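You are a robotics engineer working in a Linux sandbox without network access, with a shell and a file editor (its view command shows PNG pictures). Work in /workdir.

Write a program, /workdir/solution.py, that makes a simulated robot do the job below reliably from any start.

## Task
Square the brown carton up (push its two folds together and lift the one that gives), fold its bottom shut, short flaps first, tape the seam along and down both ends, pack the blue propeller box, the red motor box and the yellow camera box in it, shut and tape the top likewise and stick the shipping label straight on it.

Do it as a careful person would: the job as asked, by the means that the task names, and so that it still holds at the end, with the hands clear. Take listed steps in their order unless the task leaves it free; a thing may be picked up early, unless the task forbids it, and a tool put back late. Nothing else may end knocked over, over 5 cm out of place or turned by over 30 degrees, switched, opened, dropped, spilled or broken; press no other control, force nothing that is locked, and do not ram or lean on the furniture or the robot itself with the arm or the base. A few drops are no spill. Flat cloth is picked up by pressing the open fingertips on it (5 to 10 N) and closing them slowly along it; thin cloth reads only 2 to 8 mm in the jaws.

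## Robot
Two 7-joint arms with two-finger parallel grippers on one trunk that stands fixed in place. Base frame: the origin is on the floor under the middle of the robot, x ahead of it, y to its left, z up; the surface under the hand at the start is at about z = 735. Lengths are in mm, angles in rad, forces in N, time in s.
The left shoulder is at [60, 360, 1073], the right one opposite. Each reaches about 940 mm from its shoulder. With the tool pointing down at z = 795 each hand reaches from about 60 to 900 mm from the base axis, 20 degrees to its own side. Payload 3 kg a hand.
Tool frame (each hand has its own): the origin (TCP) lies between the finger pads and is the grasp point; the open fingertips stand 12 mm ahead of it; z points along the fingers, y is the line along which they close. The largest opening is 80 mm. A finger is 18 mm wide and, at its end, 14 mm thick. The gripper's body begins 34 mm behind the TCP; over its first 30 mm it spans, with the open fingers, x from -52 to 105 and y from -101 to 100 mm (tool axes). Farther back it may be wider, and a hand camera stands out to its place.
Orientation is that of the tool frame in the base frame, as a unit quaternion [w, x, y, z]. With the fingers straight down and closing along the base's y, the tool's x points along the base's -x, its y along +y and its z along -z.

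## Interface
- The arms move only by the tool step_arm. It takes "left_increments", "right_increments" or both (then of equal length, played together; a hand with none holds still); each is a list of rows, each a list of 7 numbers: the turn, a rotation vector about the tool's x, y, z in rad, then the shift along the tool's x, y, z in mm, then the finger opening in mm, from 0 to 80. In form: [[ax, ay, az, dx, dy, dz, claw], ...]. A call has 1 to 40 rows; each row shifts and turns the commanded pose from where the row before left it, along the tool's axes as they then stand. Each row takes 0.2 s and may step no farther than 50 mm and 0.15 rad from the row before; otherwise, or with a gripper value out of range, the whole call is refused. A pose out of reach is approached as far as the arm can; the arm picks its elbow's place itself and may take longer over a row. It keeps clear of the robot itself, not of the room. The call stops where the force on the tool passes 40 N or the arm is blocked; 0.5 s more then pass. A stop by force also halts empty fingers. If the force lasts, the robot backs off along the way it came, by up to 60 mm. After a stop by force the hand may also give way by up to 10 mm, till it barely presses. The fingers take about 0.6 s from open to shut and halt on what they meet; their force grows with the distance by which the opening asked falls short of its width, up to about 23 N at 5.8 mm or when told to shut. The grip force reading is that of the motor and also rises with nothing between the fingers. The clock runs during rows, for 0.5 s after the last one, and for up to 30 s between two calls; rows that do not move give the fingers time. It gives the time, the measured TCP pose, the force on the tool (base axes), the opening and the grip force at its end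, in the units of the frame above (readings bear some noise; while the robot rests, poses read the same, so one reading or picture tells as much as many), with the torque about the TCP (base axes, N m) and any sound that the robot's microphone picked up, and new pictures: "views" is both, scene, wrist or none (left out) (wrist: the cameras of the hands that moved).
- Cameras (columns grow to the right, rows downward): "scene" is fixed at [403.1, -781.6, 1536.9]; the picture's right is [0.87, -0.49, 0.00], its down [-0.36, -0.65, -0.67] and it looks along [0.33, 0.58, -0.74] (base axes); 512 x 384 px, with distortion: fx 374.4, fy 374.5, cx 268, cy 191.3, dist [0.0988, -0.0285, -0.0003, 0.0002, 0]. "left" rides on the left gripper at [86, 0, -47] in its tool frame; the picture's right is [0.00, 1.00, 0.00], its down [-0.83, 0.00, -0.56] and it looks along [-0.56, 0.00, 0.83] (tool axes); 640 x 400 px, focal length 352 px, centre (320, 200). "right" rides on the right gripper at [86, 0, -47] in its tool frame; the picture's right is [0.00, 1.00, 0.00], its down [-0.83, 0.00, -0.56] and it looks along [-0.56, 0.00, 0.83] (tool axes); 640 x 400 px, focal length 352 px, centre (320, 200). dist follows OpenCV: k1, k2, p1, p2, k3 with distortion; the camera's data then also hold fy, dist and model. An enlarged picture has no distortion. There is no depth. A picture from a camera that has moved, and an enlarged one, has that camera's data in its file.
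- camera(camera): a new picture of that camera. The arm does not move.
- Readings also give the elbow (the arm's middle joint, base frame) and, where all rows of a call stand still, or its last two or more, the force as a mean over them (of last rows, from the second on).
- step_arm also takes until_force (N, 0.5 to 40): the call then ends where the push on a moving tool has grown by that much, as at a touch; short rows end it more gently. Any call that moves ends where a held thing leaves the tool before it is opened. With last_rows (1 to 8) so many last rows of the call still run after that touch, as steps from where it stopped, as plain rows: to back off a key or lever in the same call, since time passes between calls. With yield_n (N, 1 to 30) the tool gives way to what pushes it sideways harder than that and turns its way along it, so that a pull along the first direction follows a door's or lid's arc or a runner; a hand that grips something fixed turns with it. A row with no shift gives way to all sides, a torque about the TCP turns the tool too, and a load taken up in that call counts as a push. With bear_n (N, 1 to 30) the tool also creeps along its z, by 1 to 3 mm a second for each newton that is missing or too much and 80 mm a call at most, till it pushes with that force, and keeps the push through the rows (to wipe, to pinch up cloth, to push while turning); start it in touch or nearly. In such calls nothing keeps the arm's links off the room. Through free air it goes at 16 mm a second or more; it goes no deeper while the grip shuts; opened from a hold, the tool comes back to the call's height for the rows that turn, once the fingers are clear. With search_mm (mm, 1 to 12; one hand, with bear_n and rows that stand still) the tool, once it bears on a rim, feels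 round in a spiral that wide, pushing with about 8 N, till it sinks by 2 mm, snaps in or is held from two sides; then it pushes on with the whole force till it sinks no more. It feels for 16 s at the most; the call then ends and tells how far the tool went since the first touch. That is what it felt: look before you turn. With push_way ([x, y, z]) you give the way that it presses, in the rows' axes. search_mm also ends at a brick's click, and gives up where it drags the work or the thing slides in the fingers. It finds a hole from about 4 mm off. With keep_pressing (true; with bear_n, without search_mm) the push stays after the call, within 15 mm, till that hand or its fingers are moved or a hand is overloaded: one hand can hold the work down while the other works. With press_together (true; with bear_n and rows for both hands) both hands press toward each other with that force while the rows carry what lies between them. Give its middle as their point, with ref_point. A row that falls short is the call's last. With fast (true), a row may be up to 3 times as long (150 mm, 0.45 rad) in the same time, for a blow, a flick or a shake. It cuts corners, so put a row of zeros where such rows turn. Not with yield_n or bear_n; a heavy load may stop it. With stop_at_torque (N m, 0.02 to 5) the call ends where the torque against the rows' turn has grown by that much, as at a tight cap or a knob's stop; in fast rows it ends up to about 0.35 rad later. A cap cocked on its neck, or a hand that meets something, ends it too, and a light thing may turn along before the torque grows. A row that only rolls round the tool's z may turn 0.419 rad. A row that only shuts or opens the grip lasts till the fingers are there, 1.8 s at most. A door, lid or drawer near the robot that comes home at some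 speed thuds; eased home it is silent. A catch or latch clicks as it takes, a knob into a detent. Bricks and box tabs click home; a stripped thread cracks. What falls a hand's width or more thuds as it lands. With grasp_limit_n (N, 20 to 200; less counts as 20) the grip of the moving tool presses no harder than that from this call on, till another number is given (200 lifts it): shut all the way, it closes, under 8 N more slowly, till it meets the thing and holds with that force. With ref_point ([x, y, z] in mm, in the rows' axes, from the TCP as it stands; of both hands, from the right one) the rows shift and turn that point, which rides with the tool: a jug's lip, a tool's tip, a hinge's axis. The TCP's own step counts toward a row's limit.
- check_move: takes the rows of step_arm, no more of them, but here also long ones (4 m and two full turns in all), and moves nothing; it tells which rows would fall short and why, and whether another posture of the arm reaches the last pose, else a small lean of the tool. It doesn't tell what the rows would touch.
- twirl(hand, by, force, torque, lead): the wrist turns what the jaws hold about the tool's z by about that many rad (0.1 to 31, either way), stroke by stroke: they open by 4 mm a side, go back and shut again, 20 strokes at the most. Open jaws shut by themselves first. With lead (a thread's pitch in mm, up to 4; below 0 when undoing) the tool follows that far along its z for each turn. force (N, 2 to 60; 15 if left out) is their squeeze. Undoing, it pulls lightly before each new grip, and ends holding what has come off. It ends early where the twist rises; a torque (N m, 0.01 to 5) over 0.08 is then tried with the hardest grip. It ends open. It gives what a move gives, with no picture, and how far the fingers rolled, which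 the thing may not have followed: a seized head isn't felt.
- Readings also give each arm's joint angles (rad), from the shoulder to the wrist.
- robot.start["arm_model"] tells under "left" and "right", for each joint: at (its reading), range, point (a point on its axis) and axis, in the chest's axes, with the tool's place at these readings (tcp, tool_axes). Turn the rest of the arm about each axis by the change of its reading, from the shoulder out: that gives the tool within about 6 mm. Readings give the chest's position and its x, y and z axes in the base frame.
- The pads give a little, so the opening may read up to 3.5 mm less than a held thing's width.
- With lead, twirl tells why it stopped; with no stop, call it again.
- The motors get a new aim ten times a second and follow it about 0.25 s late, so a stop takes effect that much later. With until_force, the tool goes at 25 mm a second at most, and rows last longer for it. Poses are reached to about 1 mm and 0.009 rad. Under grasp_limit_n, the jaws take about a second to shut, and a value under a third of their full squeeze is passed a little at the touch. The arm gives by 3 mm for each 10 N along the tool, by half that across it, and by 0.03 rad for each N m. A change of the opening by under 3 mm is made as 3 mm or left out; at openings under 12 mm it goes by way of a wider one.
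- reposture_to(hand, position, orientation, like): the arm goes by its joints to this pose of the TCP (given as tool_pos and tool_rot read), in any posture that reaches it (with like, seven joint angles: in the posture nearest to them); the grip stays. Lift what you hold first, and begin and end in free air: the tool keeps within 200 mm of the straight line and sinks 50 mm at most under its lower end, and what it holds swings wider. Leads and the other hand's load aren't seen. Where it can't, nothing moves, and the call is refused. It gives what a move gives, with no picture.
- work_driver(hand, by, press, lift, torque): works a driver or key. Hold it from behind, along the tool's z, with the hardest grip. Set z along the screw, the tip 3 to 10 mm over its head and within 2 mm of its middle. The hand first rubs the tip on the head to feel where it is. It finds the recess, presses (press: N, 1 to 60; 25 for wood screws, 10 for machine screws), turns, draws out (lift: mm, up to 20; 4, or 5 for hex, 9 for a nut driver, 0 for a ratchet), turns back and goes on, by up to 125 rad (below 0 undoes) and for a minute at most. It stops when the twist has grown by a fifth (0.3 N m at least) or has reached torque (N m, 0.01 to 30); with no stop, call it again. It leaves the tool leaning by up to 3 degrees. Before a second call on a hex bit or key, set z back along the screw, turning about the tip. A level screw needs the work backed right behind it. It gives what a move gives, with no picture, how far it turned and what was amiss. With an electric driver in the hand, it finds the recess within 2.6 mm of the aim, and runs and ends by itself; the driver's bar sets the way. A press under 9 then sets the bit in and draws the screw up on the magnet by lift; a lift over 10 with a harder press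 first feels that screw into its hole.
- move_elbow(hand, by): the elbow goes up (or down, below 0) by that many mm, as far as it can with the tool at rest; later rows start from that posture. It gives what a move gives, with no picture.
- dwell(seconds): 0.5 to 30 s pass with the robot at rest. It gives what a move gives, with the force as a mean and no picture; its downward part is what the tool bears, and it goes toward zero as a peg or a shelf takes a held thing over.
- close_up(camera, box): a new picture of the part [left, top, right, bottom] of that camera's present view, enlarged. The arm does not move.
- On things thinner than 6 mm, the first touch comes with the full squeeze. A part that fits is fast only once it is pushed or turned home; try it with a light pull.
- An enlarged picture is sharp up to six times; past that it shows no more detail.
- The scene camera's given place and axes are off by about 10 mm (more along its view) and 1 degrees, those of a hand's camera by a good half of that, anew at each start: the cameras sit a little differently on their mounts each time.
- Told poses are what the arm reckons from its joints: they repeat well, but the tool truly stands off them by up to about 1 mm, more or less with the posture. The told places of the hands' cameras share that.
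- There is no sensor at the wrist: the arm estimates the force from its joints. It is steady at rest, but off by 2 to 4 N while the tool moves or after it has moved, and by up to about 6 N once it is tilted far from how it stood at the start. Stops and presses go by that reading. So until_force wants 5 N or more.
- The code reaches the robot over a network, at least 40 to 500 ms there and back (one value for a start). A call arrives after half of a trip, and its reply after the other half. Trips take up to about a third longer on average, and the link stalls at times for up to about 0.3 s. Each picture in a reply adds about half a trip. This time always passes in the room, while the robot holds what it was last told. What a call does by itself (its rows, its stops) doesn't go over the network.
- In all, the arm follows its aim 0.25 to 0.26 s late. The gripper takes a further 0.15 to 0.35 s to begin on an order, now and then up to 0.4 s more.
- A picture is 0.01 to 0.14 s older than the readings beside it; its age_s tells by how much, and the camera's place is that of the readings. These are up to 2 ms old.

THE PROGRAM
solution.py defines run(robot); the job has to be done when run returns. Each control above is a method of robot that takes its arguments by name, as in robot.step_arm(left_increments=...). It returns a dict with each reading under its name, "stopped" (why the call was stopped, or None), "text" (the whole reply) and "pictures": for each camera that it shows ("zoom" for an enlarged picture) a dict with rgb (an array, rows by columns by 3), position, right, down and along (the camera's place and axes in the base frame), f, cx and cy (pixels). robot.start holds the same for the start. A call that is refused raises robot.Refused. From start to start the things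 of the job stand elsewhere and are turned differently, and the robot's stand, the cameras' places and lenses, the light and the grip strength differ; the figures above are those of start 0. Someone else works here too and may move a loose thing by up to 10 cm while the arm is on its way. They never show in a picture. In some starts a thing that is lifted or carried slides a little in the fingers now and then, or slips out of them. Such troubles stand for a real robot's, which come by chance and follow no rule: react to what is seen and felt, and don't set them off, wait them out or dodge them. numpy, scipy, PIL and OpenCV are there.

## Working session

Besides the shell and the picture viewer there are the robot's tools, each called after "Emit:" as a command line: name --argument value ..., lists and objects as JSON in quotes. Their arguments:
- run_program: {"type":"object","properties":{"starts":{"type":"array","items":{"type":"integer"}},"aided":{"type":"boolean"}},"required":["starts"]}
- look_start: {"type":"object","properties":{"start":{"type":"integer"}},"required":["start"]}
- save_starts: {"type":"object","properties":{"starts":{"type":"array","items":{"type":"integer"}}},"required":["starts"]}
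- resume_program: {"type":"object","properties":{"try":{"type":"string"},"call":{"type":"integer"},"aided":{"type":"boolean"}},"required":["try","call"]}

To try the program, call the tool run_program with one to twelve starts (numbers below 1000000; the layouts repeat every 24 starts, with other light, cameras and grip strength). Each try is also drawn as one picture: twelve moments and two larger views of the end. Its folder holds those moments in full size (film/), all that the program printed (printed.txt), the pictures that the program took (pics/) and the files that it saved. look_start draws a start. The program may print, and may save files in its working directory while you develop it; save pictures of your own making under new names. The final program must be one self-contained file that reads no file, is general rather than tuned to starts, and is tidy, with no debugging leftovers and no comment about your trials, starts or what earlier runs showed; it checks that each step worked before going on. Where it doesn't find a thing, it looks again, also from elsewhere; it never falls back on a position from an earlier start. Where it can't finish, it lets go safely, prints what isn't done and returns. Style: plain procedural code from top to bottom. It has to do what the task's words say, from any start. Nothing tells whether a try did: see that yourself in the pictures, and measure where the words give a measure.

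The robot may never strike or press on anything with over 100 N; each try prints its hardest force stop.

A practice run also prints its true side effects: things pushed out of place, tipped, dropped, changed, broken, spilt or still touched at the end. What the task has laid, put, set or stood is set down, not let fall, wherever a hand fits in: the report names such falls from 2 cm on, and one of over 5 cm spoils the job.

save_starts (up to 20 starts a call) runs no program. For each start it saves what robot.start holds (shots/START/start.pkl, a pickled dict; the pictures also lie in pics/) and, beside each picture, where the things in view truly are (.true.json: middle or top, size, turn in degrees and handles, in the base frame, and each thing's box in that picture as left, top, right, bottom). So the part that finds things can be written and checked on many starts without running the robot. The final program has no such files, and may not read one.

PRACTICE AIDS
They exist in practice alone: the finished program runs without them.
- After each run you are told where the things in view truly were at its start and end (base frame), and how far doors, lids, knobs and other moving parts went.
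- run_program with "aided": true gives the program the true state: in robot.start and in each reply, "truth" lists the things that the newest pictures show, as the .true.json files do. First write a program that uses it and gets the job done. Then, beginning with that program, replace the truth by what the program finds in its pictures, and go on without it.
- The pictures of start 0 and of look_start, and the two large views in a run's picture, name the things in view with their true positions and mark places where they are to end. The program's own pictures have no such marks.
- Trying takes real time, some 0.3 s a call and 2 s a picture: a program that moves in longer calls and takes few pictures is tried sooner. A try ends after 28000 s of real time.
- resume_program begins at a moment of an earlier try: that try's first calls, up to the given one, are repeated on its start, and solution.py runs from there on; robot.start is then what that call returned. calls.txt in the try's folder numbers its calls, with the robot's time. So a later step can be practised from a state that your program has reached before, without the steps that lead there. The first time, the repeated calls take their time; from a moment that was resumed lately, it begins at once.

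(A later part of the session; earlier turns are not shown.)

Emit:
run_program --starts '[152,153,154,155,156,157,158,159,160,161,162,163]'

```text
start 152: the program ran to its end; ended at 846 s after 325 calls; force stops 0; side effects: none; picture: runs/131_start152/film.png
truly, at the start (base frame, mm): brown carton middle [705.0, -70.0, 737.0], turned -90.0 degrees; blue propeller box middle [747.0, 333.0, 750.0], turned 92.0 degrees; brown carton inside top [660.0, -70.0, 823.0], turned -90.0 degrees; red motor box middle [651.0, 280.0, 752.0], turned -178.0 degrees; yellow camera box middle [554.0, 326.0, 752.0], turned -17.0 degrees; shipping label middle [805.0, 185.0, 810.0], turned -90.0 degrees; brown carton left bottom flap middle [615.0, -35.0, 744.0], turned to 0.0 degrees (shut 90.0, open 0.0); brown carton front bottom flap middle [611.0, -70.0, 737.0], turned to 0.0 degrees (shut 90.0, open 0.0); brown carton back bottom flap middle [611.0, -240.0, 747.0], turned to 0.0 degrees (shut 90.0, open 0.0); brown carton left wall middle [705.0, -35.0, 744.0], turned to 2.0 degrees (shut 90.0, open 0.0); brown carton right bottom flap middle [615.0, -275.0, 740.0], turned to -0.0 degrees (shut 90.0, open 0.0); brown carton back wall middle [705.0, -240.0, 747.0], turned to 178.0 degrees (shut 90.0, open 0.0); brown carton right wall middle [705.0, -275.0, 740.0], turned to 2.0 degrees (shut 90.0, open 0.0); brown carton left top flap middle [795.0, -35.0, 744.0], turned to 0.0 degrees (shut 90.0, open 0.0); label feeder middle [831.0, 185.0, 772.0], turned -90.0 degrees; brown carton front top flap middle [799.0, -70.0, 737.0], turned to 0.0 degrees (shut 90.0, open 0.0)
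truly, at the end (base frame, mm): brown carton middle [666.0, -223.0, 787.0], turned -165.0 degrees; shipping label middle [625.0, -99.0, 840.0], turned -75.0 degrees; red tape gun middle [720.0, -489.0, 764.0], turned 5.0 degrees; brown carton front top flap middle [655.0, -181.0, 838.0], turned to 90.2 degrees (shut 90.0, open 0.0); brown carton right top flap middle [564.0, -159.0, 832.0], turned to 93.4 degrees (shut 90.0, open 0.0)
truly, parts that move: brown carton left bottom flap turns from 90 (shut) to 0 (open) degrees: 0 at the start, 0 to 164.7 on the way, 89.7 at the end; brown carton front bottom flap turns from 90 (shut) to 0 (open) degrees: 0 at the start, 0 to 90.3 on the way, 90 at the end; brown carton back bottom flap turns from 90 (shut) to 0 (open) degrees: 0 at the start, -2.8 to 90.3 on the way, 90 at the end; brown carton left wall turns from 90 (shut) to 0 (open) degrees: 2 at the start, 2 to 91.7 on the way, 87.7 at the end; brown carton right bottom flap turns from 90 (shut) to 0 (open) degrees: -0 at the start, -0 to 172 on the way, 89.7 at the end; brown carton back wall turns from 90 (shut) to 0 (open) degrees: 178 at the start, 88.3 to 178 on the way, 92.3 at the end; brown carton right wall turns from 90 (shut) to 0 (open) degrees: 2 at the start, 2 to 91.7 on the way, 87.7 at the end; brown carton left top flap turns from 90 (shut) to 0 (open) degrees: 0 at the start, 0 to 162.9 on the way, 92.2 at the end
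The carton is packed, taped and labelled.

start 153: the program ran to its end; ended at 938 s after 340 calls; force stops 0; side effects: none; picture: runs/131_start153/film.png
truly, at the start (base frame, mm): brown carton middle [673.0, -100.0, 737.0], turned -67.0 degrees; blue propeller box middle [635.0, 159.0, 750.0], turned -178.0 degrees; brown carton inside top [632.0, -117.0, 823.0], turned -67.0 degrees; red motor box middle [725.0, 86.0, 752.0], turned -168.0 degrees; yellow camera box middle [760.0, 256.0, 752.0], turned -148.0 degrees; shipping label middle [831.0, 68.0, 810.0], turned -101.0 degrees; brown carton front bottom flap middle [587.0, -136.0, 737.0], turned to 0.0 degrees (shut 90.0, open 0.0); brown carton back bottom flap middle [652.0, -293.0, 747.0], turned to 0.0 degrees (shut 90.0, open 0.0); brown carton left bottom flap middle [577.0, -102.0, 744.0], turned to 0.0 degrees (shut 90.0, open 0.0); brown carton right bottom flap middle [670.0, -324.0, 740.0], turned to -0.0 degrees (shut 90.0, open 0.0); brown carton left wall middle [659.0, -67.0, 744.0], turned to 2.0 degrees (shut 90.0, open 0.0); brown carton back wall middle [739.0, -256.0, 747.0], turned to 178.0 degrees (shut 90.0, open 0.0); brown carton right wall middle [753.0, -289.0, 740.0], turned to 2.0 degrees (shut 90.0, open 0.0); brown carton front top flap middle [760.0, -63.0, 737.0], turned to 0.0 degrees (shut 90.0, open 0.0); brown carton left top flap middle [742.0, -33.0, 744.0], turned to 0.0 degrees (shut 90.0, open 0.0); brown carton back top flap middle [825.0, -220.0, 747.0], turned to 0.0 degrees (shut 90.0, open 0.0)
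truly, at the end (base frame, mm): brown carton middle [660.0, -229.0, 787.0], turned -164.0 degrees; shipping label middle [627.0, -102.0, 840.0], turned -74.0 degrees; brown carton front top flap middle [648.0, -187.0, 838.0], turned to 90.3 degrees (shut 90.0, open 0.0); brown carton right top flap middle [557.0, -166.0, 832.0], turned to 93.3 degrees (shut 90.0, open 0.0)
truly, parts that move: brown carton front bottom flap turns from 90 (shut) to 0 (open) degrees: 0 at the start, 0 to 90.3 on the way, 90 at the end; brown carton back bottom flap turns from 90 (shut) to 0 (open) degrees: 0 at the start, -2.8 to 90.3 on the way, 90 at the end; brown carton left bottom flap turns from 90 (shut) to 0 (open) degrees: 0 at the start, 0 to 170.9 on the way, 89.7 at the end; brown carton right bottom flap turns from 90 (shut) to 0 (open) degrees: -0 at the start, -0 to 167.2 on the way, 89.7 at the end; brown carton left wall turns from 90 (shut) to 0 (open) degrees: 2 at the start, 2 to 92.5 on the way, 87.7 at the end; brown carton back wall turns from 90 (shut) to 0 (open) degrees: 178 at the start, 87.5 to 178 on the way, 92.3 at the end; brown carton right wall turns from 90 (shut) to 0 (open) degrees: 2 at the start, 2 to 92.5 on the way, 87.7 at the end; brown carton front top flap turns from 90 (shut) to 0 (open) degrees: 0 at the start, -95.8 to 90.4 on the way, 90.3 at the end
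The carton is packed, taped and labelled.

start 154: the program ran to its end; ended at 1041 s after 388 calls; force stops 0; side effects: none; picture: runs/131_start154/film.png
truly, at the start (base frame, mm): brown carton middle [644.0, -124.0, 737.0], turned -97.0 degrees; blue propeller box middle [600.0, 280.0, 750.0], turned -41.0 degrees; brown carton inside top [600.0, -119.0, 823.0], turned -97.0 degrees; red motor box middle [602.0, 73.0, 752.0], turned 123.0 degrees; yellow camera box middle [514.0, 61.0, 752.0], turned -106.0 degrees; shipping label middle [790.0, 82.0, 810.0], turned -96.0 degrees; brown carton back bottom flap middle [531.0, -282.0, 747.0], turned to 0.0 degrees (shut 90.0, open 0.0); brown carton right bottom flap middle [531.0, -318.0, 740.0], turned to -0.0 degrees (shut 90.0, open 0.0); brown carton back wall middle [624.0, -293.0, 747.0], turned to 178.0 degrees (shut 90.0, open 0.0); brown carton right wall middle [620.0, -328.0, 740.0], turned to 2.0 degrees (shut 90.0, open 0.0); brown carton front bottom flap middle [551.0, -113.0, 737.0], turned to 0.0 degrees (shut 90.0, open 0.0); brown carton left bottom flap middle [559.0, -79.0, 744.0], turned to 0.0 degrees (shut 90.0, open 0.0); brown carton back top flap middle [718.0, -304.0, 747.0], turned to 0.0 degrees (shut 90.0, open 0.0); brown carton left wall middle [648.0, -89.0, 744.0], turned to 2.0 degrees (shut 90.0, open 0.0); brown carton right top flap middle [710.0, -338.0, 740.0], turned to -0.0 degrees (shut 90.0, open 0.0); brown carton front top flap middle [737.0, -135.0, 737.0], turned to 0.0 degrees (shut 90.0, open 0.0)
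truly, at the end (base frame, mm): brown carton middle [635.0, -212.0, 787.0], turned -158.0 degrees; shipping label middle [588.0, -89.0, 840.0], turned -68.0 degrees; red tape gun middle [741.0, -515.0, 764.0], turned 4.0 degrees; brown carton front top flap middle [618.0, -172.0, 838.0], turned to 90.3 degrees (shut 90.0, open 0.0); brown carton right top flap middle [525.0, -162.0, 831.0], turned to 93.6 degrees (shut 90.0, open 0.0)
truly, parts that move: brown carton back bottom flap turns from 90 (shut) to 0 (open) degrees: 0 at the start, -2.8 to 90.3 on the way, 90 at the end; brown carton right bottom flap turns from 90 (shut) to 0 (open) degrees: -0 at the start, -0 to 169.5 on the way, 89.7 at the end; brown carton back wall turns from 90 (shut) to 0 (open) degrees: 178 at the start, 88.5 to 178 on the way, 92.3 at the end; brown carton right wall turns from 90 (shut) to 0 (open) degrees: 2 at the start, 2 to 91.6 on the way, 87.7 at the end; brown carton front bottom flap turns from 90 (shut) to 0 (open) degrees: 0 at the start, 0 to 90.3 on the way, 90 at the end; brown carton left bottom flap turns from 90 (shut) to 0 (open) degrees: 0 at the start, 0 to 170.3 on the way, 89.7 at the end; brown carton back top flap turns from 90 (shut) to 0 (open) degrees: 0 at the start, -96.3 to 90.4 on the way, 90.4 at the end; brown carton left wall turns from 90 (shut) to 0 (open) degrees: 2 at the start, 2 to 91.6 on the way, 87.7 at the end
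The carton is packed, taped and labelled.

start 155: the program ran to its end; ended at 961 s after 378 calls; force stops 0; side effects: none; picture: runs/131_start155/film.png
truly, at the start (base frame, mm): brown carton middle [768.0, -254.0, 737.0], turned -116.0 degrees; blue propeller box middle [788.0, 166.0, 750.0], turned 133.0 degrees; brown carton inside top [728.0, -234.0, 823.0], turned -116.0 degrees; red motor box middle [738.0, -37.0, 752.0], turned -7.0 degrees; yellow camera box middle [629.0, 122.0, 752.0], turned 58.0 degrees; shipping label middle [875.0, -15.0, 810.0], turned -113.0 degrees; brown carton back bottom flap middle [609.0, -365.0, 747.0], turned to 0.0 degrees (shut 90.0, open 0.0); brown carton right bottom flap middle [597.0, -398.0, 740.0], turned to -0.0 degrees (shut 90.0, open 0.0); brown carton back wall middle [693.0, -406.0, 747.0], turned to 178.0 degrees (shut 90.0, open 0.0); brown carton right wall middle [678.0, -438.0, 740.0], turned to 2.0 degrees (shut 90.0, open 0.0); brown carton front bottom flap middle [684.0, -212.0, 737.0], turned to 0.0 degrees (shut 90.0, open 0.0); brown carton left bottom flap middle [703.0, -182.0, 744.0], turned to 0.0 degrees (shut 90.0, open 0.0); brown carton back top flap middle [778.0, -448.0, 747.0], turned to 0.0 degrees (shut 90.0, open 0.0); brown carton right top flap middle [759.0, -477.0, 740.0], turned to -0.0 degrees (shut 90.0, open 0.0); brown carton left wall middle [784.0, -222.0, 744.0], turned to 2.0 degrees (shut 90.0, open 0.0); brown carton front top flap middle [853.0, -295.0, 737.0], turned to 0.0 degrees (shut 90.0, open 0.0)
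truly, at the end (base frame, mm): brown carton middle [684.0, -241.0, 787.0], turned -176.0 degrees; shipping label middle [671.0, -111.0, 840.0], turned -86.0 degrees; brown carton front top flap middle [681.0, -198.0, 838.0], turned to 90.3 degrees (shut 90.0, open 0.0)
truly, parts that move: brown carton back bottom flap turns from 90 (shut) to 0 (open) degrees: 0 at the start, -2.8 to 90.3 on the way, 90 at the end; brown carton right bottom flap turns from 90 (shut) to 0 (open) degrees: -0 at the start, -0 to 170.4 on the way, 89.7 at the end; brown carton back wall turns from 90 (shut) to 0 (open) degrees: 178 at the start, 87.5 to 178 on the way, 92.3 at the end; brown carton right wall turns from 90 (shut) to 0 (open) degrees: 2 at the start, 2 to 92.5 on the way, 87.7 at the end; brown carton front bottom flap turns from 90 (shut) to 0 (open) degrees: 0 at the start, 0 to 90.3 on the way, 90 at the end; brown carton left bottom flap turns from 90 (shut) to 0 (open) degrees: 0 at the start, 0 to 168.7 on the way, 89.7 at the end; brown carton back top flap turns from 90 (shut) to 0 (open) degrees: 0 at the start, -95.8 to 90.4 on the way, 90.3 at the end; brown carton right top flap turns from 90 (shut) to 0 (open) degrees: -0 at the start, -0 to 164.4 on the way, 93.3 at the end
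The carton is packed, taped and labelled.

start 156: the program ran to its end; ended at 1073 s after 381 calls; force stops 0; side effects: none; picture: runs/131_start156/film.png
truly, at the start (base frame, mm): brown carton middle [652.0, -280.0, 737.0], turned -102.0 degrees; blue propeller box middle [628.0, 103.0, 750.0], turned 33.0 degrees; brown carton inside top [608.0, -270.0, 823.0], turned -102.0 degrees; red motor box middle [564.0, 0.0, 752.0], turned 4.0 degrees; yellow camera box middle [672.0, -52.0, 752.0], turned -147.0 degrees; shipping label middle [809.0, -38.0, 810.0], turned -74.0 degrees; brown carton back bottom flap middle [525.0, -426.0, 747.0], turned to 0.0 degrees (shut 90.0, open 0.0); brown carton front bottom flap middle [560.0, -260.0, 737.0], turned to 0.0 degrees (shut 90.0, open 0.0); brown carton left bottom flap middle [571.0, -227.0, 744.0], turned to 0.0 degrees (shut 90.0, open 0.0); brown carton right bottom flap middle [521.0, -462.0, 740.0], turned to -0.0 degrees (shut 90.0, open 0.0); brown carton back wall middle [616.0, -446.0, 747.0], turned to 178.0 degrees (shut 90.0, open 0.0); brown carton left wall middle [659.0, -245.0, 744.0], turned to 2.0 degrees (shut 90.0, open 0.0); brown carton right wall middle [609.0, -480.0, 740.0], turned to 2.0 degrees (shut 90.0, open 0.0); label feeder middle [834.0, -31.0, 772.0], turned -74.0 degrees; brown carton back top flap middle [708.0, -465.0, 747.0], turned to 0.0 degrees (shut 90.0, open 0.0); brown carton left top flap middle [747.0, -264.0, 744.0], turned to 0.0 degrees (shut 90.0, open 0.0)
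truly, at the end (base frame, mm): brown carton middle [603.0, -321.0, 787.0], turned -174.0 degrees; shipping label middle [590.0, -192.0, 840.0], turned -84.0 degrees; brown carton front top flap middle [598.0, -278.0, 838.0], turned to 90.3 degrees (shut 90.0, open 0.0); brown carton right top flap middle [512.0, -242.0, 831.0], turned to 93.7 degrees (shut 90.0, open 0.0); red tape gun middle [662.0, -665.0, 764.0], turned -3.0 degrees; brown carton right wall middle [469.0, -248.0, 787.0], turned to 87.7 degrees (shut 90.0, open 0.0); brown carton left top flap middle [669.0, -228.0, 832.0], turned to 92.8 degrees (shut 90.0, open 0.0); brown carton back top flap middle [583.0, -192.0, 838.0], turned to 90.4 degrees (shut 90.0, open 0.0)
truly, parts that move: brown carton back bottom flap turns from 90 (shut) to 0 (open) degrees: 0 at the start, -2.8 to 90.3 on the way, 90 at the end; brown carton front bottom flap turns from 90 (shut) to 0 (open) degrees: 0 at the start, 0 to 90.3 on the way, 90 at the end; brown carton left bottom flap turns from 90 (shut) to 0 (open) degrees: 0 at the start, 0 to 172 on the way, 89.7 at the end; brown carton right bottom flap turns from 90 (shut) to 0 (open) degrees: -0 at the start, -0 to 170.3 on the way, 89.7 at the end; brown carton back wall turns from 90 (shut) to 0 (open) degrees: 178 at the start, 86.6 to 178 on the way, 92.3 at the end; brown carton left wall turns from 90 (shut) to 0 (open) degrees: 2 at the start, 2 to 93.4 on the way, 87.7 at the end; brown carton right wall turns from 90 (shut) to 0 (open) degrees: 2 at the start, 2 to 93.4 on the way, 87.7 at the end; brown carton back top flap turns from 90 (shut) to 0 (open) degrees: 0 at the start, -95.8 to 90.4 on the way, 90.4 at the end
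The carton is packed, taped and labelled.

start 157: the program ran to its end; ended at 924 s after 351 calls; force stops 0; side effects: none; picture: runs/131_start157/film.png
truly, at the start (base frame, mm): brown carton middle [655.0, -108.0, 737.0], turned -82.0 degrees; blue propeller box middle [729.0, 350.0, 750.0], turned 99.0 degrees; brown carton inside top [611.0, -114.0, 823.0], turned -82.0 degrees; red motor box middle [688.0, 127.0, 752.0], turned -167.0 degrees; yellow camera box middle [629.0, 311.0, 752.0], turned 160.0 degrees; shipping label middle [839.0, 268.0, 810.0], turned -115.0 degrees; brown carton front bottom flap middle [562.0, -120.0, 737.0], turned to 0.0 degrees (shut 90.0, open 0.0); brown carton left bottom flap middle [561.0, -85.0, 744.0], turned to 0.0 degrees (shut 90.0, open 0.0); brown carton left wall middle [650.0, -73.0, 744.0], turned to 2.0 degrees (shut 90.0, open 0.0); brown carton back bottom flap middle [584.0, -289.0, 747.0], turned to 0.0 degrees (shut 90.0, open 0.0); brown carton back wall middle [677.0, -277.0, 747.0], turned to 178.0 degrees (shut 90.0, open 0.0); label feeder middle [863.0, 257.0, 772.0], turned -115.0 degrees; brown carton left top flap middle [740.0, -62.0, 744.0], turned to 0.0 degrees (shut 90.0, open 0.0); brown carton front top flap middle [748.0, -96.0, 737.0], turned to 0.0 degrees (shut 90.0, open 0.0); brown carton back top flap middle [770.0, -264.0, 747.0], turned to 0.0 degrees (shut 90.0, open 0.0)
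truly, at the end (base frame, mm): brown carton middle [699.0, -175.0, 787.0], turned -178.0 degrees; shipping label middle [694.0, -45.0, 840.0], turned -88.0 degrees
truly, parts that move: brown carton front bottom flap turns from 90 (shut) to 0 (open) degrees: 0 at the start, 0 to 90.3 on the way, 90 at the end; brown carton left bottom flap turns from 90 (shut) to 0 (open) degrees: 0 at the start, 0 to 171.6 on the way, 89.7 at the end; brown carton left wall turns from 90 (shut) to 0 (open) degrees: 2 at the start, 2 to 92.1 on the way, 87.7 at the end; brown carton back bottom flap turns from 90 (shut) to 0 (open) degrees: 0 at the start, -2.7 to 90.3 on the way, 90 at the end; brown carton back wall turns from 90 (shut) to 0 (open) degrees: 178 at the start, 87.9 to 178 on the way, 92.3 at the end; brown carton left top flap turns from 90 (shut) to 0 (open) degrees: 0 at the start, 0 to 161.3 on the way, 92.2 at the end; brown carton front top flap turns from 90 (shut) to 0 (open) degrees: 0 at the start, -97.2 to 90.4 on the way, 90.2 at the end; brown carton back top flap turns from 90 (shut) to 0 (open) degrees: 0 at the start, -95.8 to 90.4 on the way, 90.3 at the end
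The carton is packed, taped and labelled.

start 158: the program ran to its end; ended at 953 s after 368 calls; force stops 0; side effects: none; picture: runs/131_start158/film.png
truly, at the start (base frame, mm): brown carton middle [670.0, -109.0, 737.0], turned -82.0 degrees; blue propeller box middle [717.0, 350.0, 750.0], turned -14.0 degrees; brown carton inside top [626.0, -115.0, 823.0], turned -82.0 degrees; red motor box middle [773.0, 227.0, 752.0], turned -104.0 degrees; yellow camera box middle [685.0, 93.0, 752.0], turned 79.0 degrees; shipping label middle [869.0, 242.0, 810.0], turned -99.0 degrees; brown carton left bottom flap middle [576.0, -86.0, 744.0], turned to 0.0 degrees (shut 90.0, open 0.0); brown carton front bottom flap middle [577.0, -122.0, 737.0], turned to 0.0 degrees (shut 90.0, open 0.0); brown carton left wall middle [665.0, -75.0, 744.0], turned to 2.0 degrees (shut 90.0, open 0.0); brown carton back bottom flap middle [599.0, -290.0, 747.0], turned to 0.0 degrees (shut 90.0, open 0.0); brown carton back wall middle [692.0, -278.0, 747.0], turned to 178.0 degrees (shut 90.0, open 0.0); brown carton left top flap middle [755.0, -63.0, 744.0], turned to 0.0 degrees (shut 90.0, open 0.0); brown carton front top flap middle [763.0, -97.0, 737.0], turned to 0.0 degrees (shut 90.0, open 0.0); brown carton right bottom flap middle [608.0, -324.0, 740.0], turned to -0.0 degrees (shut 90.0, open 0.0); brown carton right wall middle [697.0, -313.0, 740.0], turned to 2.0 degrees (shut 90.0, open 0.0); brown carton back top flap middle [785.0, -266.0, 747.0], turned to 0.0 degrees (shut 90.0, open 0.0)
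truly, at the end (base frame, mm): brown carton middle [687.0, -177.0, 787.0], turned -180.0 degrees; shipping label middle [691.0, -45.0, 840.0], turned -89.0 degrees
truly, parts that move: brown carton left bottom flap turns from 90 (shut) to 0 (open) degrees: 0 at the start, 0 to 167.9 on the way, 89.7 at the end; brown carton front bottom flap turns from 90 (shut) to 0 (open) degrees: 0 at the start, 0 to 90.3 on the way, 90 at the end; brown carton left wall turns from 90 (shut) to 0 (open) degrees: 2 at the start, 2 to 96.4 on the way, 87.7 at the end; brown carton back bottom flap turns from 90 (shut) to 0 (open) degrees: 0 at the start, -2.8 to 90.3 on the way, 90 at the end; brown carton back wall turns from 90 (shut) to 0 (open) degrees: 178 at the start, 83.6 to 178 on the way, 92.3 at the end; brown carton left top flap turns from 90 (shut) to 0 (open) degrees: 0 at the start, 0 to 162.5 on the way, 92.3 at the end; brown carton front top flap turns from 90 (shut) to 0 (open) degrees: 0 at the start, -96.4 to 90.4 on the way, 90.3 at the end; brown carton right bottom flap turns from 90 (shut) to 0 (open) degrees: -0 at the start, -0 to 172 on the way, 89.7 at the end
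The carton is packed, taped and labelled.

start 159: the program ran to its end; ended at 999 s after 366 calls; force stops 0; side effects: none; picture: runs/131_start159/film.png
truly, at the start (base frame, mm): brown carton middle [755.0, -220.0, 737.0], turned -90.0 degrees; blue propeller box middle [728.0, 207.0, 750.0], turned 57.0 degrees; brown carton inside top [710.0, -220.0, 823.0], turned -90.0 degrees; red motor box middle [734.0, -30.0, 752.0], turned 20.0 degrees; yellow camera box middle [643.0, -22.0, 752.0], turned -180.0 degrees; shipping label middle [855.0, 35.0, 810.0], turned -90.0 degrees; brown carton front bottom flap middle [661.0, -220.0, 737.0], turned to 0.0 degrees (shut 90.0, open 0.0); brown carton back bottom flap middle [661.0, -390.0, 747.0], turned to 0.0 degrees (shut 90.0, open 0.0); brown carton left bottom flap middle [665.0, -185.0, 744.0], turned to 0.0 degrees (shut 90.0, open 0.0); brown carton right bottom flap middle [665.0, -425.0, 740.0], turned to -0.0 degrees (shut 90.0, open 0.0); brown carton back wall middle [755.0, -390.0, 747.0], turned to 178.0 degrees (shut 90.0, open 0.0); brown carton left wall middle [755.0, -185.0, 744.0], turned to 2.0 degrees (shut 90.0, open 0.0); brown carton right wall middle [755.0, -425.0, 740.0], turned to 2.0 degrees (shut 90.0, open 0.0); brown carton left top flap middle [845.0, -185.0, 744.0], turned to 0.0 degrees (shut 90.0, open 0.0); brown carton front top flap middle [849.0, -220.0, 737.0], turned to 0.0 degrees (shut 90.0, open 0.0); brown carton back top flap middle [849.0, -390.0, 747.0], turned to 0.0 degrees (shut 90.0, open 0.0)
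truly, at the end (base frame, mm): brown carton middle [687.0, -244.0, 787.0], turned -171.0 degrees; shipping label middle [663.0, -113.0, 840.0], turned -81.0 degrees; brown carton front top flap middle [680.0, -201.0, 838.0], turned to 90.2 degrees (shut 90.0, open 0.0); brown carton right top flap middle [592.0, -169.0, 832.0], turned to 92.9 degrees (shut 90.0, open 0.0); red tape gun middle [770.0, -637.0, 764.0], turned 5.0 degrees
truly, parts that move: brown carton front bottom flap turns from 90 (shut) to 0 (open) degrees: 0 at the start, 0 to 90.3 on the way, 90 at the end; brown carton back bottom flap turns from 90 (shut) to 0 (open) degrees: 0 at the start, -2.8 to 90.3 on the way, 90 at the end; brown carton left bottom flap turns from 90 (shut) to 0 (open) degrees: 0 at the start, 0 to 170.2 on the way, 89.7 at the end; brown carton right bottom flap turns from 90 (shut) to 0 (open) degrees: -0 at the start, -0 to 171.9 on the way, 89.7 at the end; brown carton back wall turns from 90 (shut) to 0 (open) degrees: 178 at the start, 89 to 178 on the way, 92.3 at the end; brown carton left wall turns from 90 (shut) to 0 (open) degrees: 2 at the start, 2 to 91 on the way, 87.7 at the end; brown carton right wall turns from 90 (shut) to 0 (open) degrees: 2 at the start, 2 to 91 on the way, 87.7 at the end; brown carton left top flap turns from 90 (shut) to 0 (open) degrees: 0 at the start, 0 to 162.3 on the way, 92.6 at the end
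The carton is packed, taped and labelled.

start 160: the program ran to its end; ended at 902 s after 353 calls; force stops 0; side effects: none; picture: runs/131_start160/film.png
truly, at the start (base frame, mm): brown carton middle [706.0, -152.0, 737.0], turned -94.0 degrees; blue propeller box middle [648.0, 326.0, 750.0], turned -60.0 degrees; brown carton inside top [661.0, -149.0, 823.0], turned -94.0 degrees; red motor box middle [661.0, 101.0, 752.0], turned -20.0 degrees; yellow camera box middle [586.0, 23.0, 752.0], turned 173.0 degrees; shipping label middle [834.0, 176.0, 810.0], turned -93.0 degrees; brown carton front bottom flap middle [612.0, -145.0, 737.0], turned to 0.0 degrees (shut 90.0, open 0.0); brown carton left wall middle [708.0, -117.0, 744.0], turned to 2.0 degrees (shut 90.0, open 0.0); brown carton left bottom flap middle [619.0, -110.0, 744.0], turned to 0.0 degrees (shut 90.0, open 0.0); brown carton back wall middle [693.0, -321.0, 747.0], turned to 178.0 degrees (shut 90.0, open 0.0); brown carton back bottom flap middle [600.0, -314.0, 747.0], turned to 0.0 degrees (shut 90.0, open 0.0); brown carton left top flap middle [798.0, -123.0, 744.0], turned to 0.0 degrees (shut 90.0, open 0.0); brown carton front top flap middle [799.0, -159.0, 737.0], turned to 0.0 degrees (shut 90.0, open 0.0); brown carton back top flap middle [787.0, -328.0, 747.0], turned to 0.0 degrees (shut 90.0, open 0.0); label feeder middle [860.0, 175.0, 772.0], turned -93.0 degrees; leaflet middle [1020.0, -133.0, 868.0], turned -96.0 degrees
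truly, at the end (base frame, mm): brown carton middle [660.0, -221.0, 787.0], turned -164.0 degrees; shipping label middle [624.0, -94.0, 840.0], turned -75.0 degrees; red tape gun middle [769.0, -537.0, 764.0], turned -15.0 degrees; brown carton front top flap middle [648.0, -180.0, 838.0], turned to 90.2 degrees (shut 90.0, open 0.0); brown carton right top flap middle [557.0, -158.0, 832.0], turned to 92.8 degrees (shut 90.0, open 0.0)
truly, parts that move: brown carton front bottom flap turns from 90 (shut) to 0 (open) degrees: 0 at the start, 0 to 90.3 on the way, 90 at the end; brown carton left wall turns from 90 (shut) to 0 (open) degrees: 2 at the start, 2 to 91.7 on the way, 87.7 at the end; brown carton left bottom flap turns from 90 (shut) to 0 (open) degrees: 0 at the start, 0 to 170.5 on the way, 89.7 at the end; brown carton back wall turns from 90 (shut) to 0 (open) degrees: 178 at the start, 88.3 to 178 on the way, 92.3 at the end; brown carton back bottom flap turns from 90 (shut) to 0 (open) degrees: 0 at the start, -2.8 to 90.3 on the way, 90 at the end; brown carton left top flap turns from 90 (shut) to 0 (open) degrees: 0 at the start, 0 to 163 on the way, 92.3 at the end; brown carton front top flap turns from 90 (shut) to 0 (open) degrees: 0 at the start, -96 to 90.4 on the way, 90.2 at the end; brown carton back top flap turns from 90 (shut) to 0 (open) degrees: 0 at the start, -96.4 to 90.4 on the way, 90.3 at the end
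The carton is packed, taped and labelled.

start 161: the program ran to its end; ended at 889 s after 344 calls; force stops 0; side effects: none; picture: runs/131_start161/film.png
truly, at the start (base frame, mm): brown carton middle [748.0, -165.0, 737.0], turned -95.0 degrees; blue propeller box middle [729.0, 311.0, 750.0], turned 167.0 degrees; brown carton inside top [704.0, -161.0, 823.0], turned -95.0 degrees; red motor box middle [659.0, 141.0, 752.0], turned 101.0 degrees; yellow camera box middle [725.0, 28.0, 752.0], turned 15.0 degrees; shipping label middle [857.0, 89.0, 810.0], turned -90.0 degrees; brown carton back bottom flap middle [639.0, -326.0, 747.0], turned to 0.0 degrees (shut 90.0, open 0.0); brown carton front bottom flap middle [655.0, -157.0, 737.0], turned to 0.0 degrees (shut 90.0, open 0.0); brown carton right bottom flap middle [640.0, -361.0, 740.0], turned to -0.0 degrees (shut 90.0, open 0.0); brown carton left bottom flap middle [662.0, -122.0, 744.0], turned to 0.0 degrees (shut 90.0, open 0.0); brown carton back wall middle [733.0, -335.0, 747.0], turned to 178.0 degrees (shut 90.0, open 0.0); brown carton right wall middle [729.0, -370.0, 740.0], turned to 2.0 degrees (shut 90.0, open 0.0); brown carton left wall middle [752.0, -131.0, 744.0], turned to 2.0 degrees (shut 90.0, open 0.0)
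truly, at the end (base frame, mm): brown carton middle [687.0, -225.0, 787.0], turned -171.0 degrees; shipping label middle [667.0, -96.0, 840.0], turned -81.0 degrees
truly, parts that move: brown carton back bottom flap turns from 90 (shut) to 0 (open) degrees: 0 at the start, -2.8 to 90.3 on the way, 90 at the end; brown carton front bottom flap turns from 90 (shut) to 0 (open) degrees: 0 at the start, 0 to 90.3 on the way, 90 at the end; brown carton right bottom flap turns from 90 (shut) to 0 (open) degrees: -0 at the start, -0 to 172 on the way, 89.7 at the end; brown carton left bottom flap turns from 90 (shut) to 0 (open) degrees: 0 at the start, 0 to 166.4 on the way, 89.7 at the end; brown carton back wall turns from 90 (shut) to 0 (open) degrees: 178 at the start, 87.7 to 178 on the way, 92.3 at the end; brown carton right wall turns from 90 (shut) to 0 (open) degrees: 2 at the start, 2 to 92.3 on the way, 87.7 at the end; brown carton left wall turns from 90 (shut) to 0 (open) degrees: 2 at the start, 2 to 92.3 on the way, 87.7 at the end; brown carton back top flap turns from 90 (shut) to 0 (open) degrees: 0 at the start, -96.7 to 90.4 on the way, 90.3 at the end
The carton is packed, taped and labelled.

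start 162: the program ran to its end; ended at 1066 s after 382 calls; force stops 0; side effects: none; picture: runs/131_start162/film.png
truly, at the start (base frame, mm): brown carton middle [624.0, -235.0, 737.0], turned -91.0 degrees; blue propeller box middle [755.0, -64.0, 750.0], turned 5.0 degrees; brown carton inside top [579.0, -235.0, 823.0], turned -91.0 degrees; red motor box middle [724.0, 120.0, 752.0], turned 85.0 degrees; yellow camera box middle [632.0, 44.0, 752.0], turned -6.0 degrees; shipping label middle [836.0, 65.0, 810.0], turned -76.0 degrees; brown carton front bottom flap middle [530.0, -234.0, 737.0], turned to 0.0 degrees (shut 90.0, open 0.0); brown carton left bottom flap middle [534.0, -199.0, 744.0], turned to 0.0 degrees (shut 90.0, open 0.0); brown carton back bottom flap middle [528.0, -404.0, 747.0], turned to 0.0 degrees (shut 90.0, open 0.0); brown carton left wall middle [624.0, -200.0, 744.0], turned to 2.0 degrees (shut 90.0, open 0.0); brown carton back wall middle [622.0, -405.0, 747.0], turned to 178.0 degrees (shut 90.0, open 0.0); label feeder middle [862.0, 71.0, 772.0], turned -76.0 degrees; brown carton left top flap middle [714.0, -201.0, 744.0], turned to 0.0 degrees (shut 90.0, open 0.0); brown carton front top flap middle [718.0, -237.0, 737.0], turned to 0.0 degrees (shut 90.0, open 0.0); brown carton back top flap middle [715.0, -407.0, 747.0], turned to 0.0 degrees (shut 90.0, open 0.0)
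truly, at the end (base frame, mm): brown carton middle [660.0, -227.0, 787.0], turned -165.0 degrees; shipping label middle [625.0, -99.0, 841.0], turned -75.0 degrees; brown carton front top flap middle [649.0, -185.0, 838.0], turned to 90.2 degrees (shut 90.0, open 0.0); brown carton right top flap middle [558.0, -162.0, 832.0], turned to 93.5 degrees (shut 90.0, open 0.0)
truly, parts that move: brown carton front bottom flap turns from 90 (shut) to 0 (open) degrees: 0 at the start, 0 to 90.3 on the way, 90 at the end; brown carton left bottom flap turns from 90 (shut) to 0 (open) degrees: 0 at the start, 0 to 172 on the way, 89.7 at the end; brown carton back bottom flap turns from 90 (shut) to 0 (open) degrees: 0 at the start, -2.7 to 90.3 on the way, 90 at the end; brown carton left wall turns from 90 (shut) to 0 (open) degrees: 2 at the start, 2 to 92.7 on the way, 87.7 at the end; brown carton back wall turns from 90 (shut) to 0 (open) degrees: 178 at the start, 87.3 to 178 on the way, 92.3 at the end; brown carton left top flap turns from 90 (shut) to 0 (open) degrees: 0 at the start, 0 to 163.1 on the way, 93.8 at the end; brown carton front top flap turns from 90 (shut) to 0 (open) degrees: 0 at the start, -96 to 90.4 on the way, 90.2 at the end; brown carton back top flap turns from 90 (shut) to 0 (open) degrees: 0 at the start, -96.2 to 90.4 on the way, 90.3 at the end
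The carton is packed, taped and labelled.

start 163: the program ran to its end; ended at 892 s after 352 calls; force stops 0; side effects: none; picture: runs/131_start163/film.png
truly, at the start (base frame, mm): brown carton middle [684.0, -137.0, 737.0], turned -121.0 degrees; blue propeller box middle [490.0, 69.0, 750.0], turned 89.0 degrees; brown carton inside top [646.0, -114.0, 823.0], turned -121.0 degrees; red motor box middle [598.0, 295.0, 752.0], turned -165.0 degrees; yellow camera box middle [572.0, 103.0, 752.0], turned -160.0 degrees; shipping label middle [752.0, 120.0, 810.0], turned -97.0 degrees; label feeder middle [778.0, 117.0, 772.0], turned -97.0 degrees; brown carton back wall middle [596.0, -282.0, 747.0], turned to 178.0 degrees (shut 90.0, open 0.0); brown carton back top flap middle [676.0, -331.0, 747.0], turned to 0.0 degrees (shut 90.0, open 0.0); brown carton back bottom flap middle [515.0, -233.0, 747.0], turned to 0.0 degrees (shut 90.0, open 0.0); brown carton right wall middle [577.0, -312.0, 740.0], turned to 2.0 degrees (shut 90.0, open 0.0); brown carton right top flap middle [654.0, -359.0, 740.0], turned to -0.0 degrees (shut 90.0, open 0.0); brown carton left wall middle [702.0, -107.0, 744.0], turned to 2.0 degrees (shut 90.0, open 0.0); brown carton right bottom flap middle [500.0, -265.0, 740.0], turned to -0.0 degrees (shut 90.0, open 0.0); brown carton front top flap middle [764.0, -186.0, 737.0], turned to 0.0 degrees (shut 90.0, open 0.0); brown carton front bottom flap middle [604.0, -88.0, 737.0], turned to 0.0 degrees (shut 90.0, open 0.0)
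truly, at the end (base frame, mm): brown carton middle [640.0, -207.0, 787.0], turned -156.0 degrees; shipping label middle [585.0, -87.0, 840.0], turned -66.0 degrees; red tape gun middle [672.0, -483.0, 764.0], turned 7.0 degrees; brown carton right top flap middle [529.0, -160.0, 832.0], turned to 93.1 degrees (shut 90.0, open 0.0); brown carton front top flap middle [622.0, -168.0, 838.0], turned to 90.2 degrees (shut 90.0, open 0.0)
truly, parts that move: brown carton back wall turns from 90 (shut) to 0 (open) degrees: 178 at the start, 86.9 to 178 on the way, 92.3 at the end; brown carton back top flap turns from 90 (shut) to 0 (open) degrees: 0 at the start, -96.2 to 90.4 on the way, 90.3 at the end; brown carton back bottom flap turns from 90 (shut) to 0 (open) degrees: 0 at the start, -2.9 to 90.3 on the way, 90 at the end; brown carton right wall turns from 90 (shut) to 0 (open) degrees: 2 at the start, 2 to 93.1 on the way, 87.7 at the end; brown carton right top flap turns from 90 (shut) to 0 (open) degrees: -0 at the start, -0 to 164.4 on the way, 93.1 at the end; brown carton left wall turns from 90 (shut) to 0 (open) degrees: 2 at the start, 2 to 93.1 on the way, 87.7 at the end; brown carton right bottom flap turns from 90 (shut) to 0 (open) degrees: -0 at the start, -0 to 172 on the way, 89.7 at the end; brown carton front top flap turns from 90 (shut) to 0 (open) degrees: 0 at the start, -96.4 to 90.4 on the way, 90.2 at the end
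The carton is packed, taped and labelled.
```

```bash
cd /workdir && cat ends.py sum.sh && ./sum.sh 131; python3 ends.py 131
```

```text
"""ends.py RUN: for each try, the last two pictures of the carton's ends (hand camera low, beside an end)"""
import sys,glob,json,numpy as np
from PIL import Image,ImageDraw
out=[]
for d in sorted(glob.glob('runs/%s_*'%sys.argv[1]),key=lambda s:int(s.split('start')[1])):
    c=[]
    for f in sorted(glob.glob(d+'/pics/*_right.json')):
        j=json.load(open(f)); p=j.get('position') or j.get('camera',{}).get('position')
        if abs(p[2]-970)<6 and p[1]>-420: c.append(f)
    row=[Image.open(f.replace('.json','.png')).crop((120,90,520,400)).resize((258,200)) for f in c[-2:]]
    for im in row: ImageDraw.Draw(im).text((3,3),d.split('start')[1],fill=(0,0,255))
    out+=row+[Image.new('RGB',(258,200))]*(2-len(row))
W=6; M=Image.new('RGB',(258*W,200*((len(out)+W-1)//W)))
for i,im in enumerate(out): M.paste(im,(258*(i%W),200*(i//W)))
M.save('v/m.png')
#!/bin/bash
# sum.sh NNN [lines]: stage marks and failure tail of every try of a run
for R in runs/$1_*; do echo "### $R $(grep '^==' $R/log.txt | awk '{printf "%s:%s ",substr($2,1,9),$4}') $(cat $R/printed.txt|tail -2)"
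grep -h "thud\|left the tool" $R/log.txt | cut -c1-200
if grep -q FAIL $R/log.txt; then grep -B${2:-4} -A1 FAIL $R/log.txt | sed 's/  */ /g' | cut -c1-260; fi; done; date
### runs/131_start152  The carton is packed, taped and labelled.
### runs/131_start153  The carton is packed, taped and labelled.
### runs/131_start154  The carton is packed, taped and labelled.
### runs/131_start155  The carton is packed, taped and labelled.
### runs/131_start156  The carton is packed, taped and labelled.
### runs/131_start157  The carton is packed, taped and labelled.
### runs/131_start158  The carton is packed, taped and labelled.
### runs/131_start159  The carton is packed, taped and labelled.
### runs/131_start160  The carton is packed, taped and labelled.
### runs/131_start161  The carton is packed, taped and labelled.
### runs/131_start162  The carton is packed, taped and labelled.
### runs/131_start163  The carton is packed, taped and labelled.
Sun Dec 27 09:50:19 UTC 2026grep: runs/131_start152/log.txt: No such file or directory
grep: runs/131_start152/log.txt: No such file or directory
grep: runs/131_start152/log.txt: No such file or directory
grep: runs/131_start153/log.txt: No such file or directory
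grep: runs/131_start153/log.txt: No such file or directory
grep: runs/131_start153/log.txt: No such file or directory
grep: runs/131_start154/log.txt: No such file or directory
grep: runs/131_start154/log.txt: No such file or directory
grep: runs/131_start154/log.txt: No such file or directory
grep: runs/131_start155/log.txt: No such file or directory
grep: runs/131_start155/log.txt: No such file or directory
grep: runs/131_start155/log.txt: No such file or directory
grep: runs/131_start156/log.txt: No such file or directory
grep: runs/131_start156/log.txt: No such file or directory
grep: runs/131_start156/log.txt: No such file or directory
grep: runs/131_start157/log.txt: No such file or directory
grep: runs/131_start157/log.txt: No such file or directory
grep: runs/131_start157/log.txt: No such file or directory
grep: runs/131_start158/log.txt: No such file or directory
grep: runs/131_start158/log.txt: No such file or directory
grep: runs/131_start158/log.txt: No such file or directory
grep: runs/131_start159/log.txt: No such file or directory
grep: runs/131_start159/log.txt: No such file or directory
grep: runs/131_start159/log.txt: No such file or directory
grep: runs/131_start160/log.txt: No such file or directory
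grep: runs/131_start160/log.txt: No such file or directory
grep: runs/131_start160/log.txt: No such file or directory
grep: runs/131_start161/log.txt: No such file or directory
grep: runs/131_start161/log.txt: No such file or directory
grep: runs/131_start161/log.txt: No such file or directory
grep: runs/131_start162/log.txt: No such file or directory
grep: runs/131_start162/log.txt: No such file or directory
grep: runs/131_start162/log.txt: No such file or directory
grep: runs/131_start163/log.txt: No such file or directory
grep: runs/131_start163/log.txt: No such file or directory
grep: runs/131_start163/log.txt: No such file or directory
```

View /workdir/v/m.png

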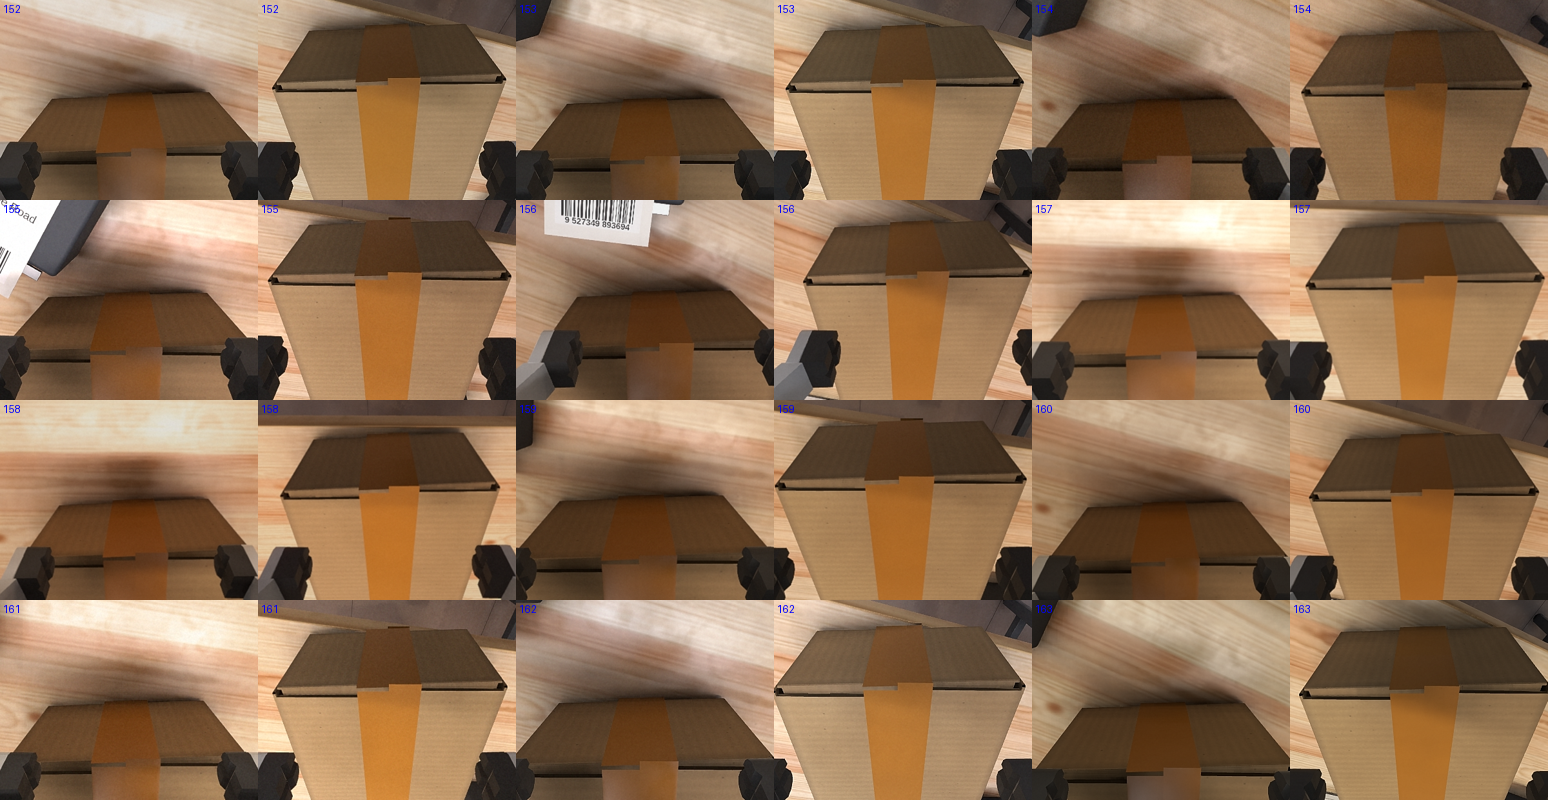

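```bash
cd /workdir && ls runs/131_start152 runs/131_start152/film; grep -il "thud\|left the tool" runs/131_*/calls.txt; head -5 runs/131_start152/calls.txt
```

```text
runs/131_start152:
calls.txt
film
film.png
pics
printed.txt
solution.py

runs/131_start152/film:
00_0s.png
01_37s.png
02_80s.png
03_105s.png
04_139s.png
05_207s.png
06_261s.png
07_369s.png
08_464s.png
09_582s.png
10_797s.png
11_846s.png
1 3.0 s step_arm
2 3.2 s camera
3 3.4 s camera
4 7.1 s step_arm
5 7.3 s camera
```

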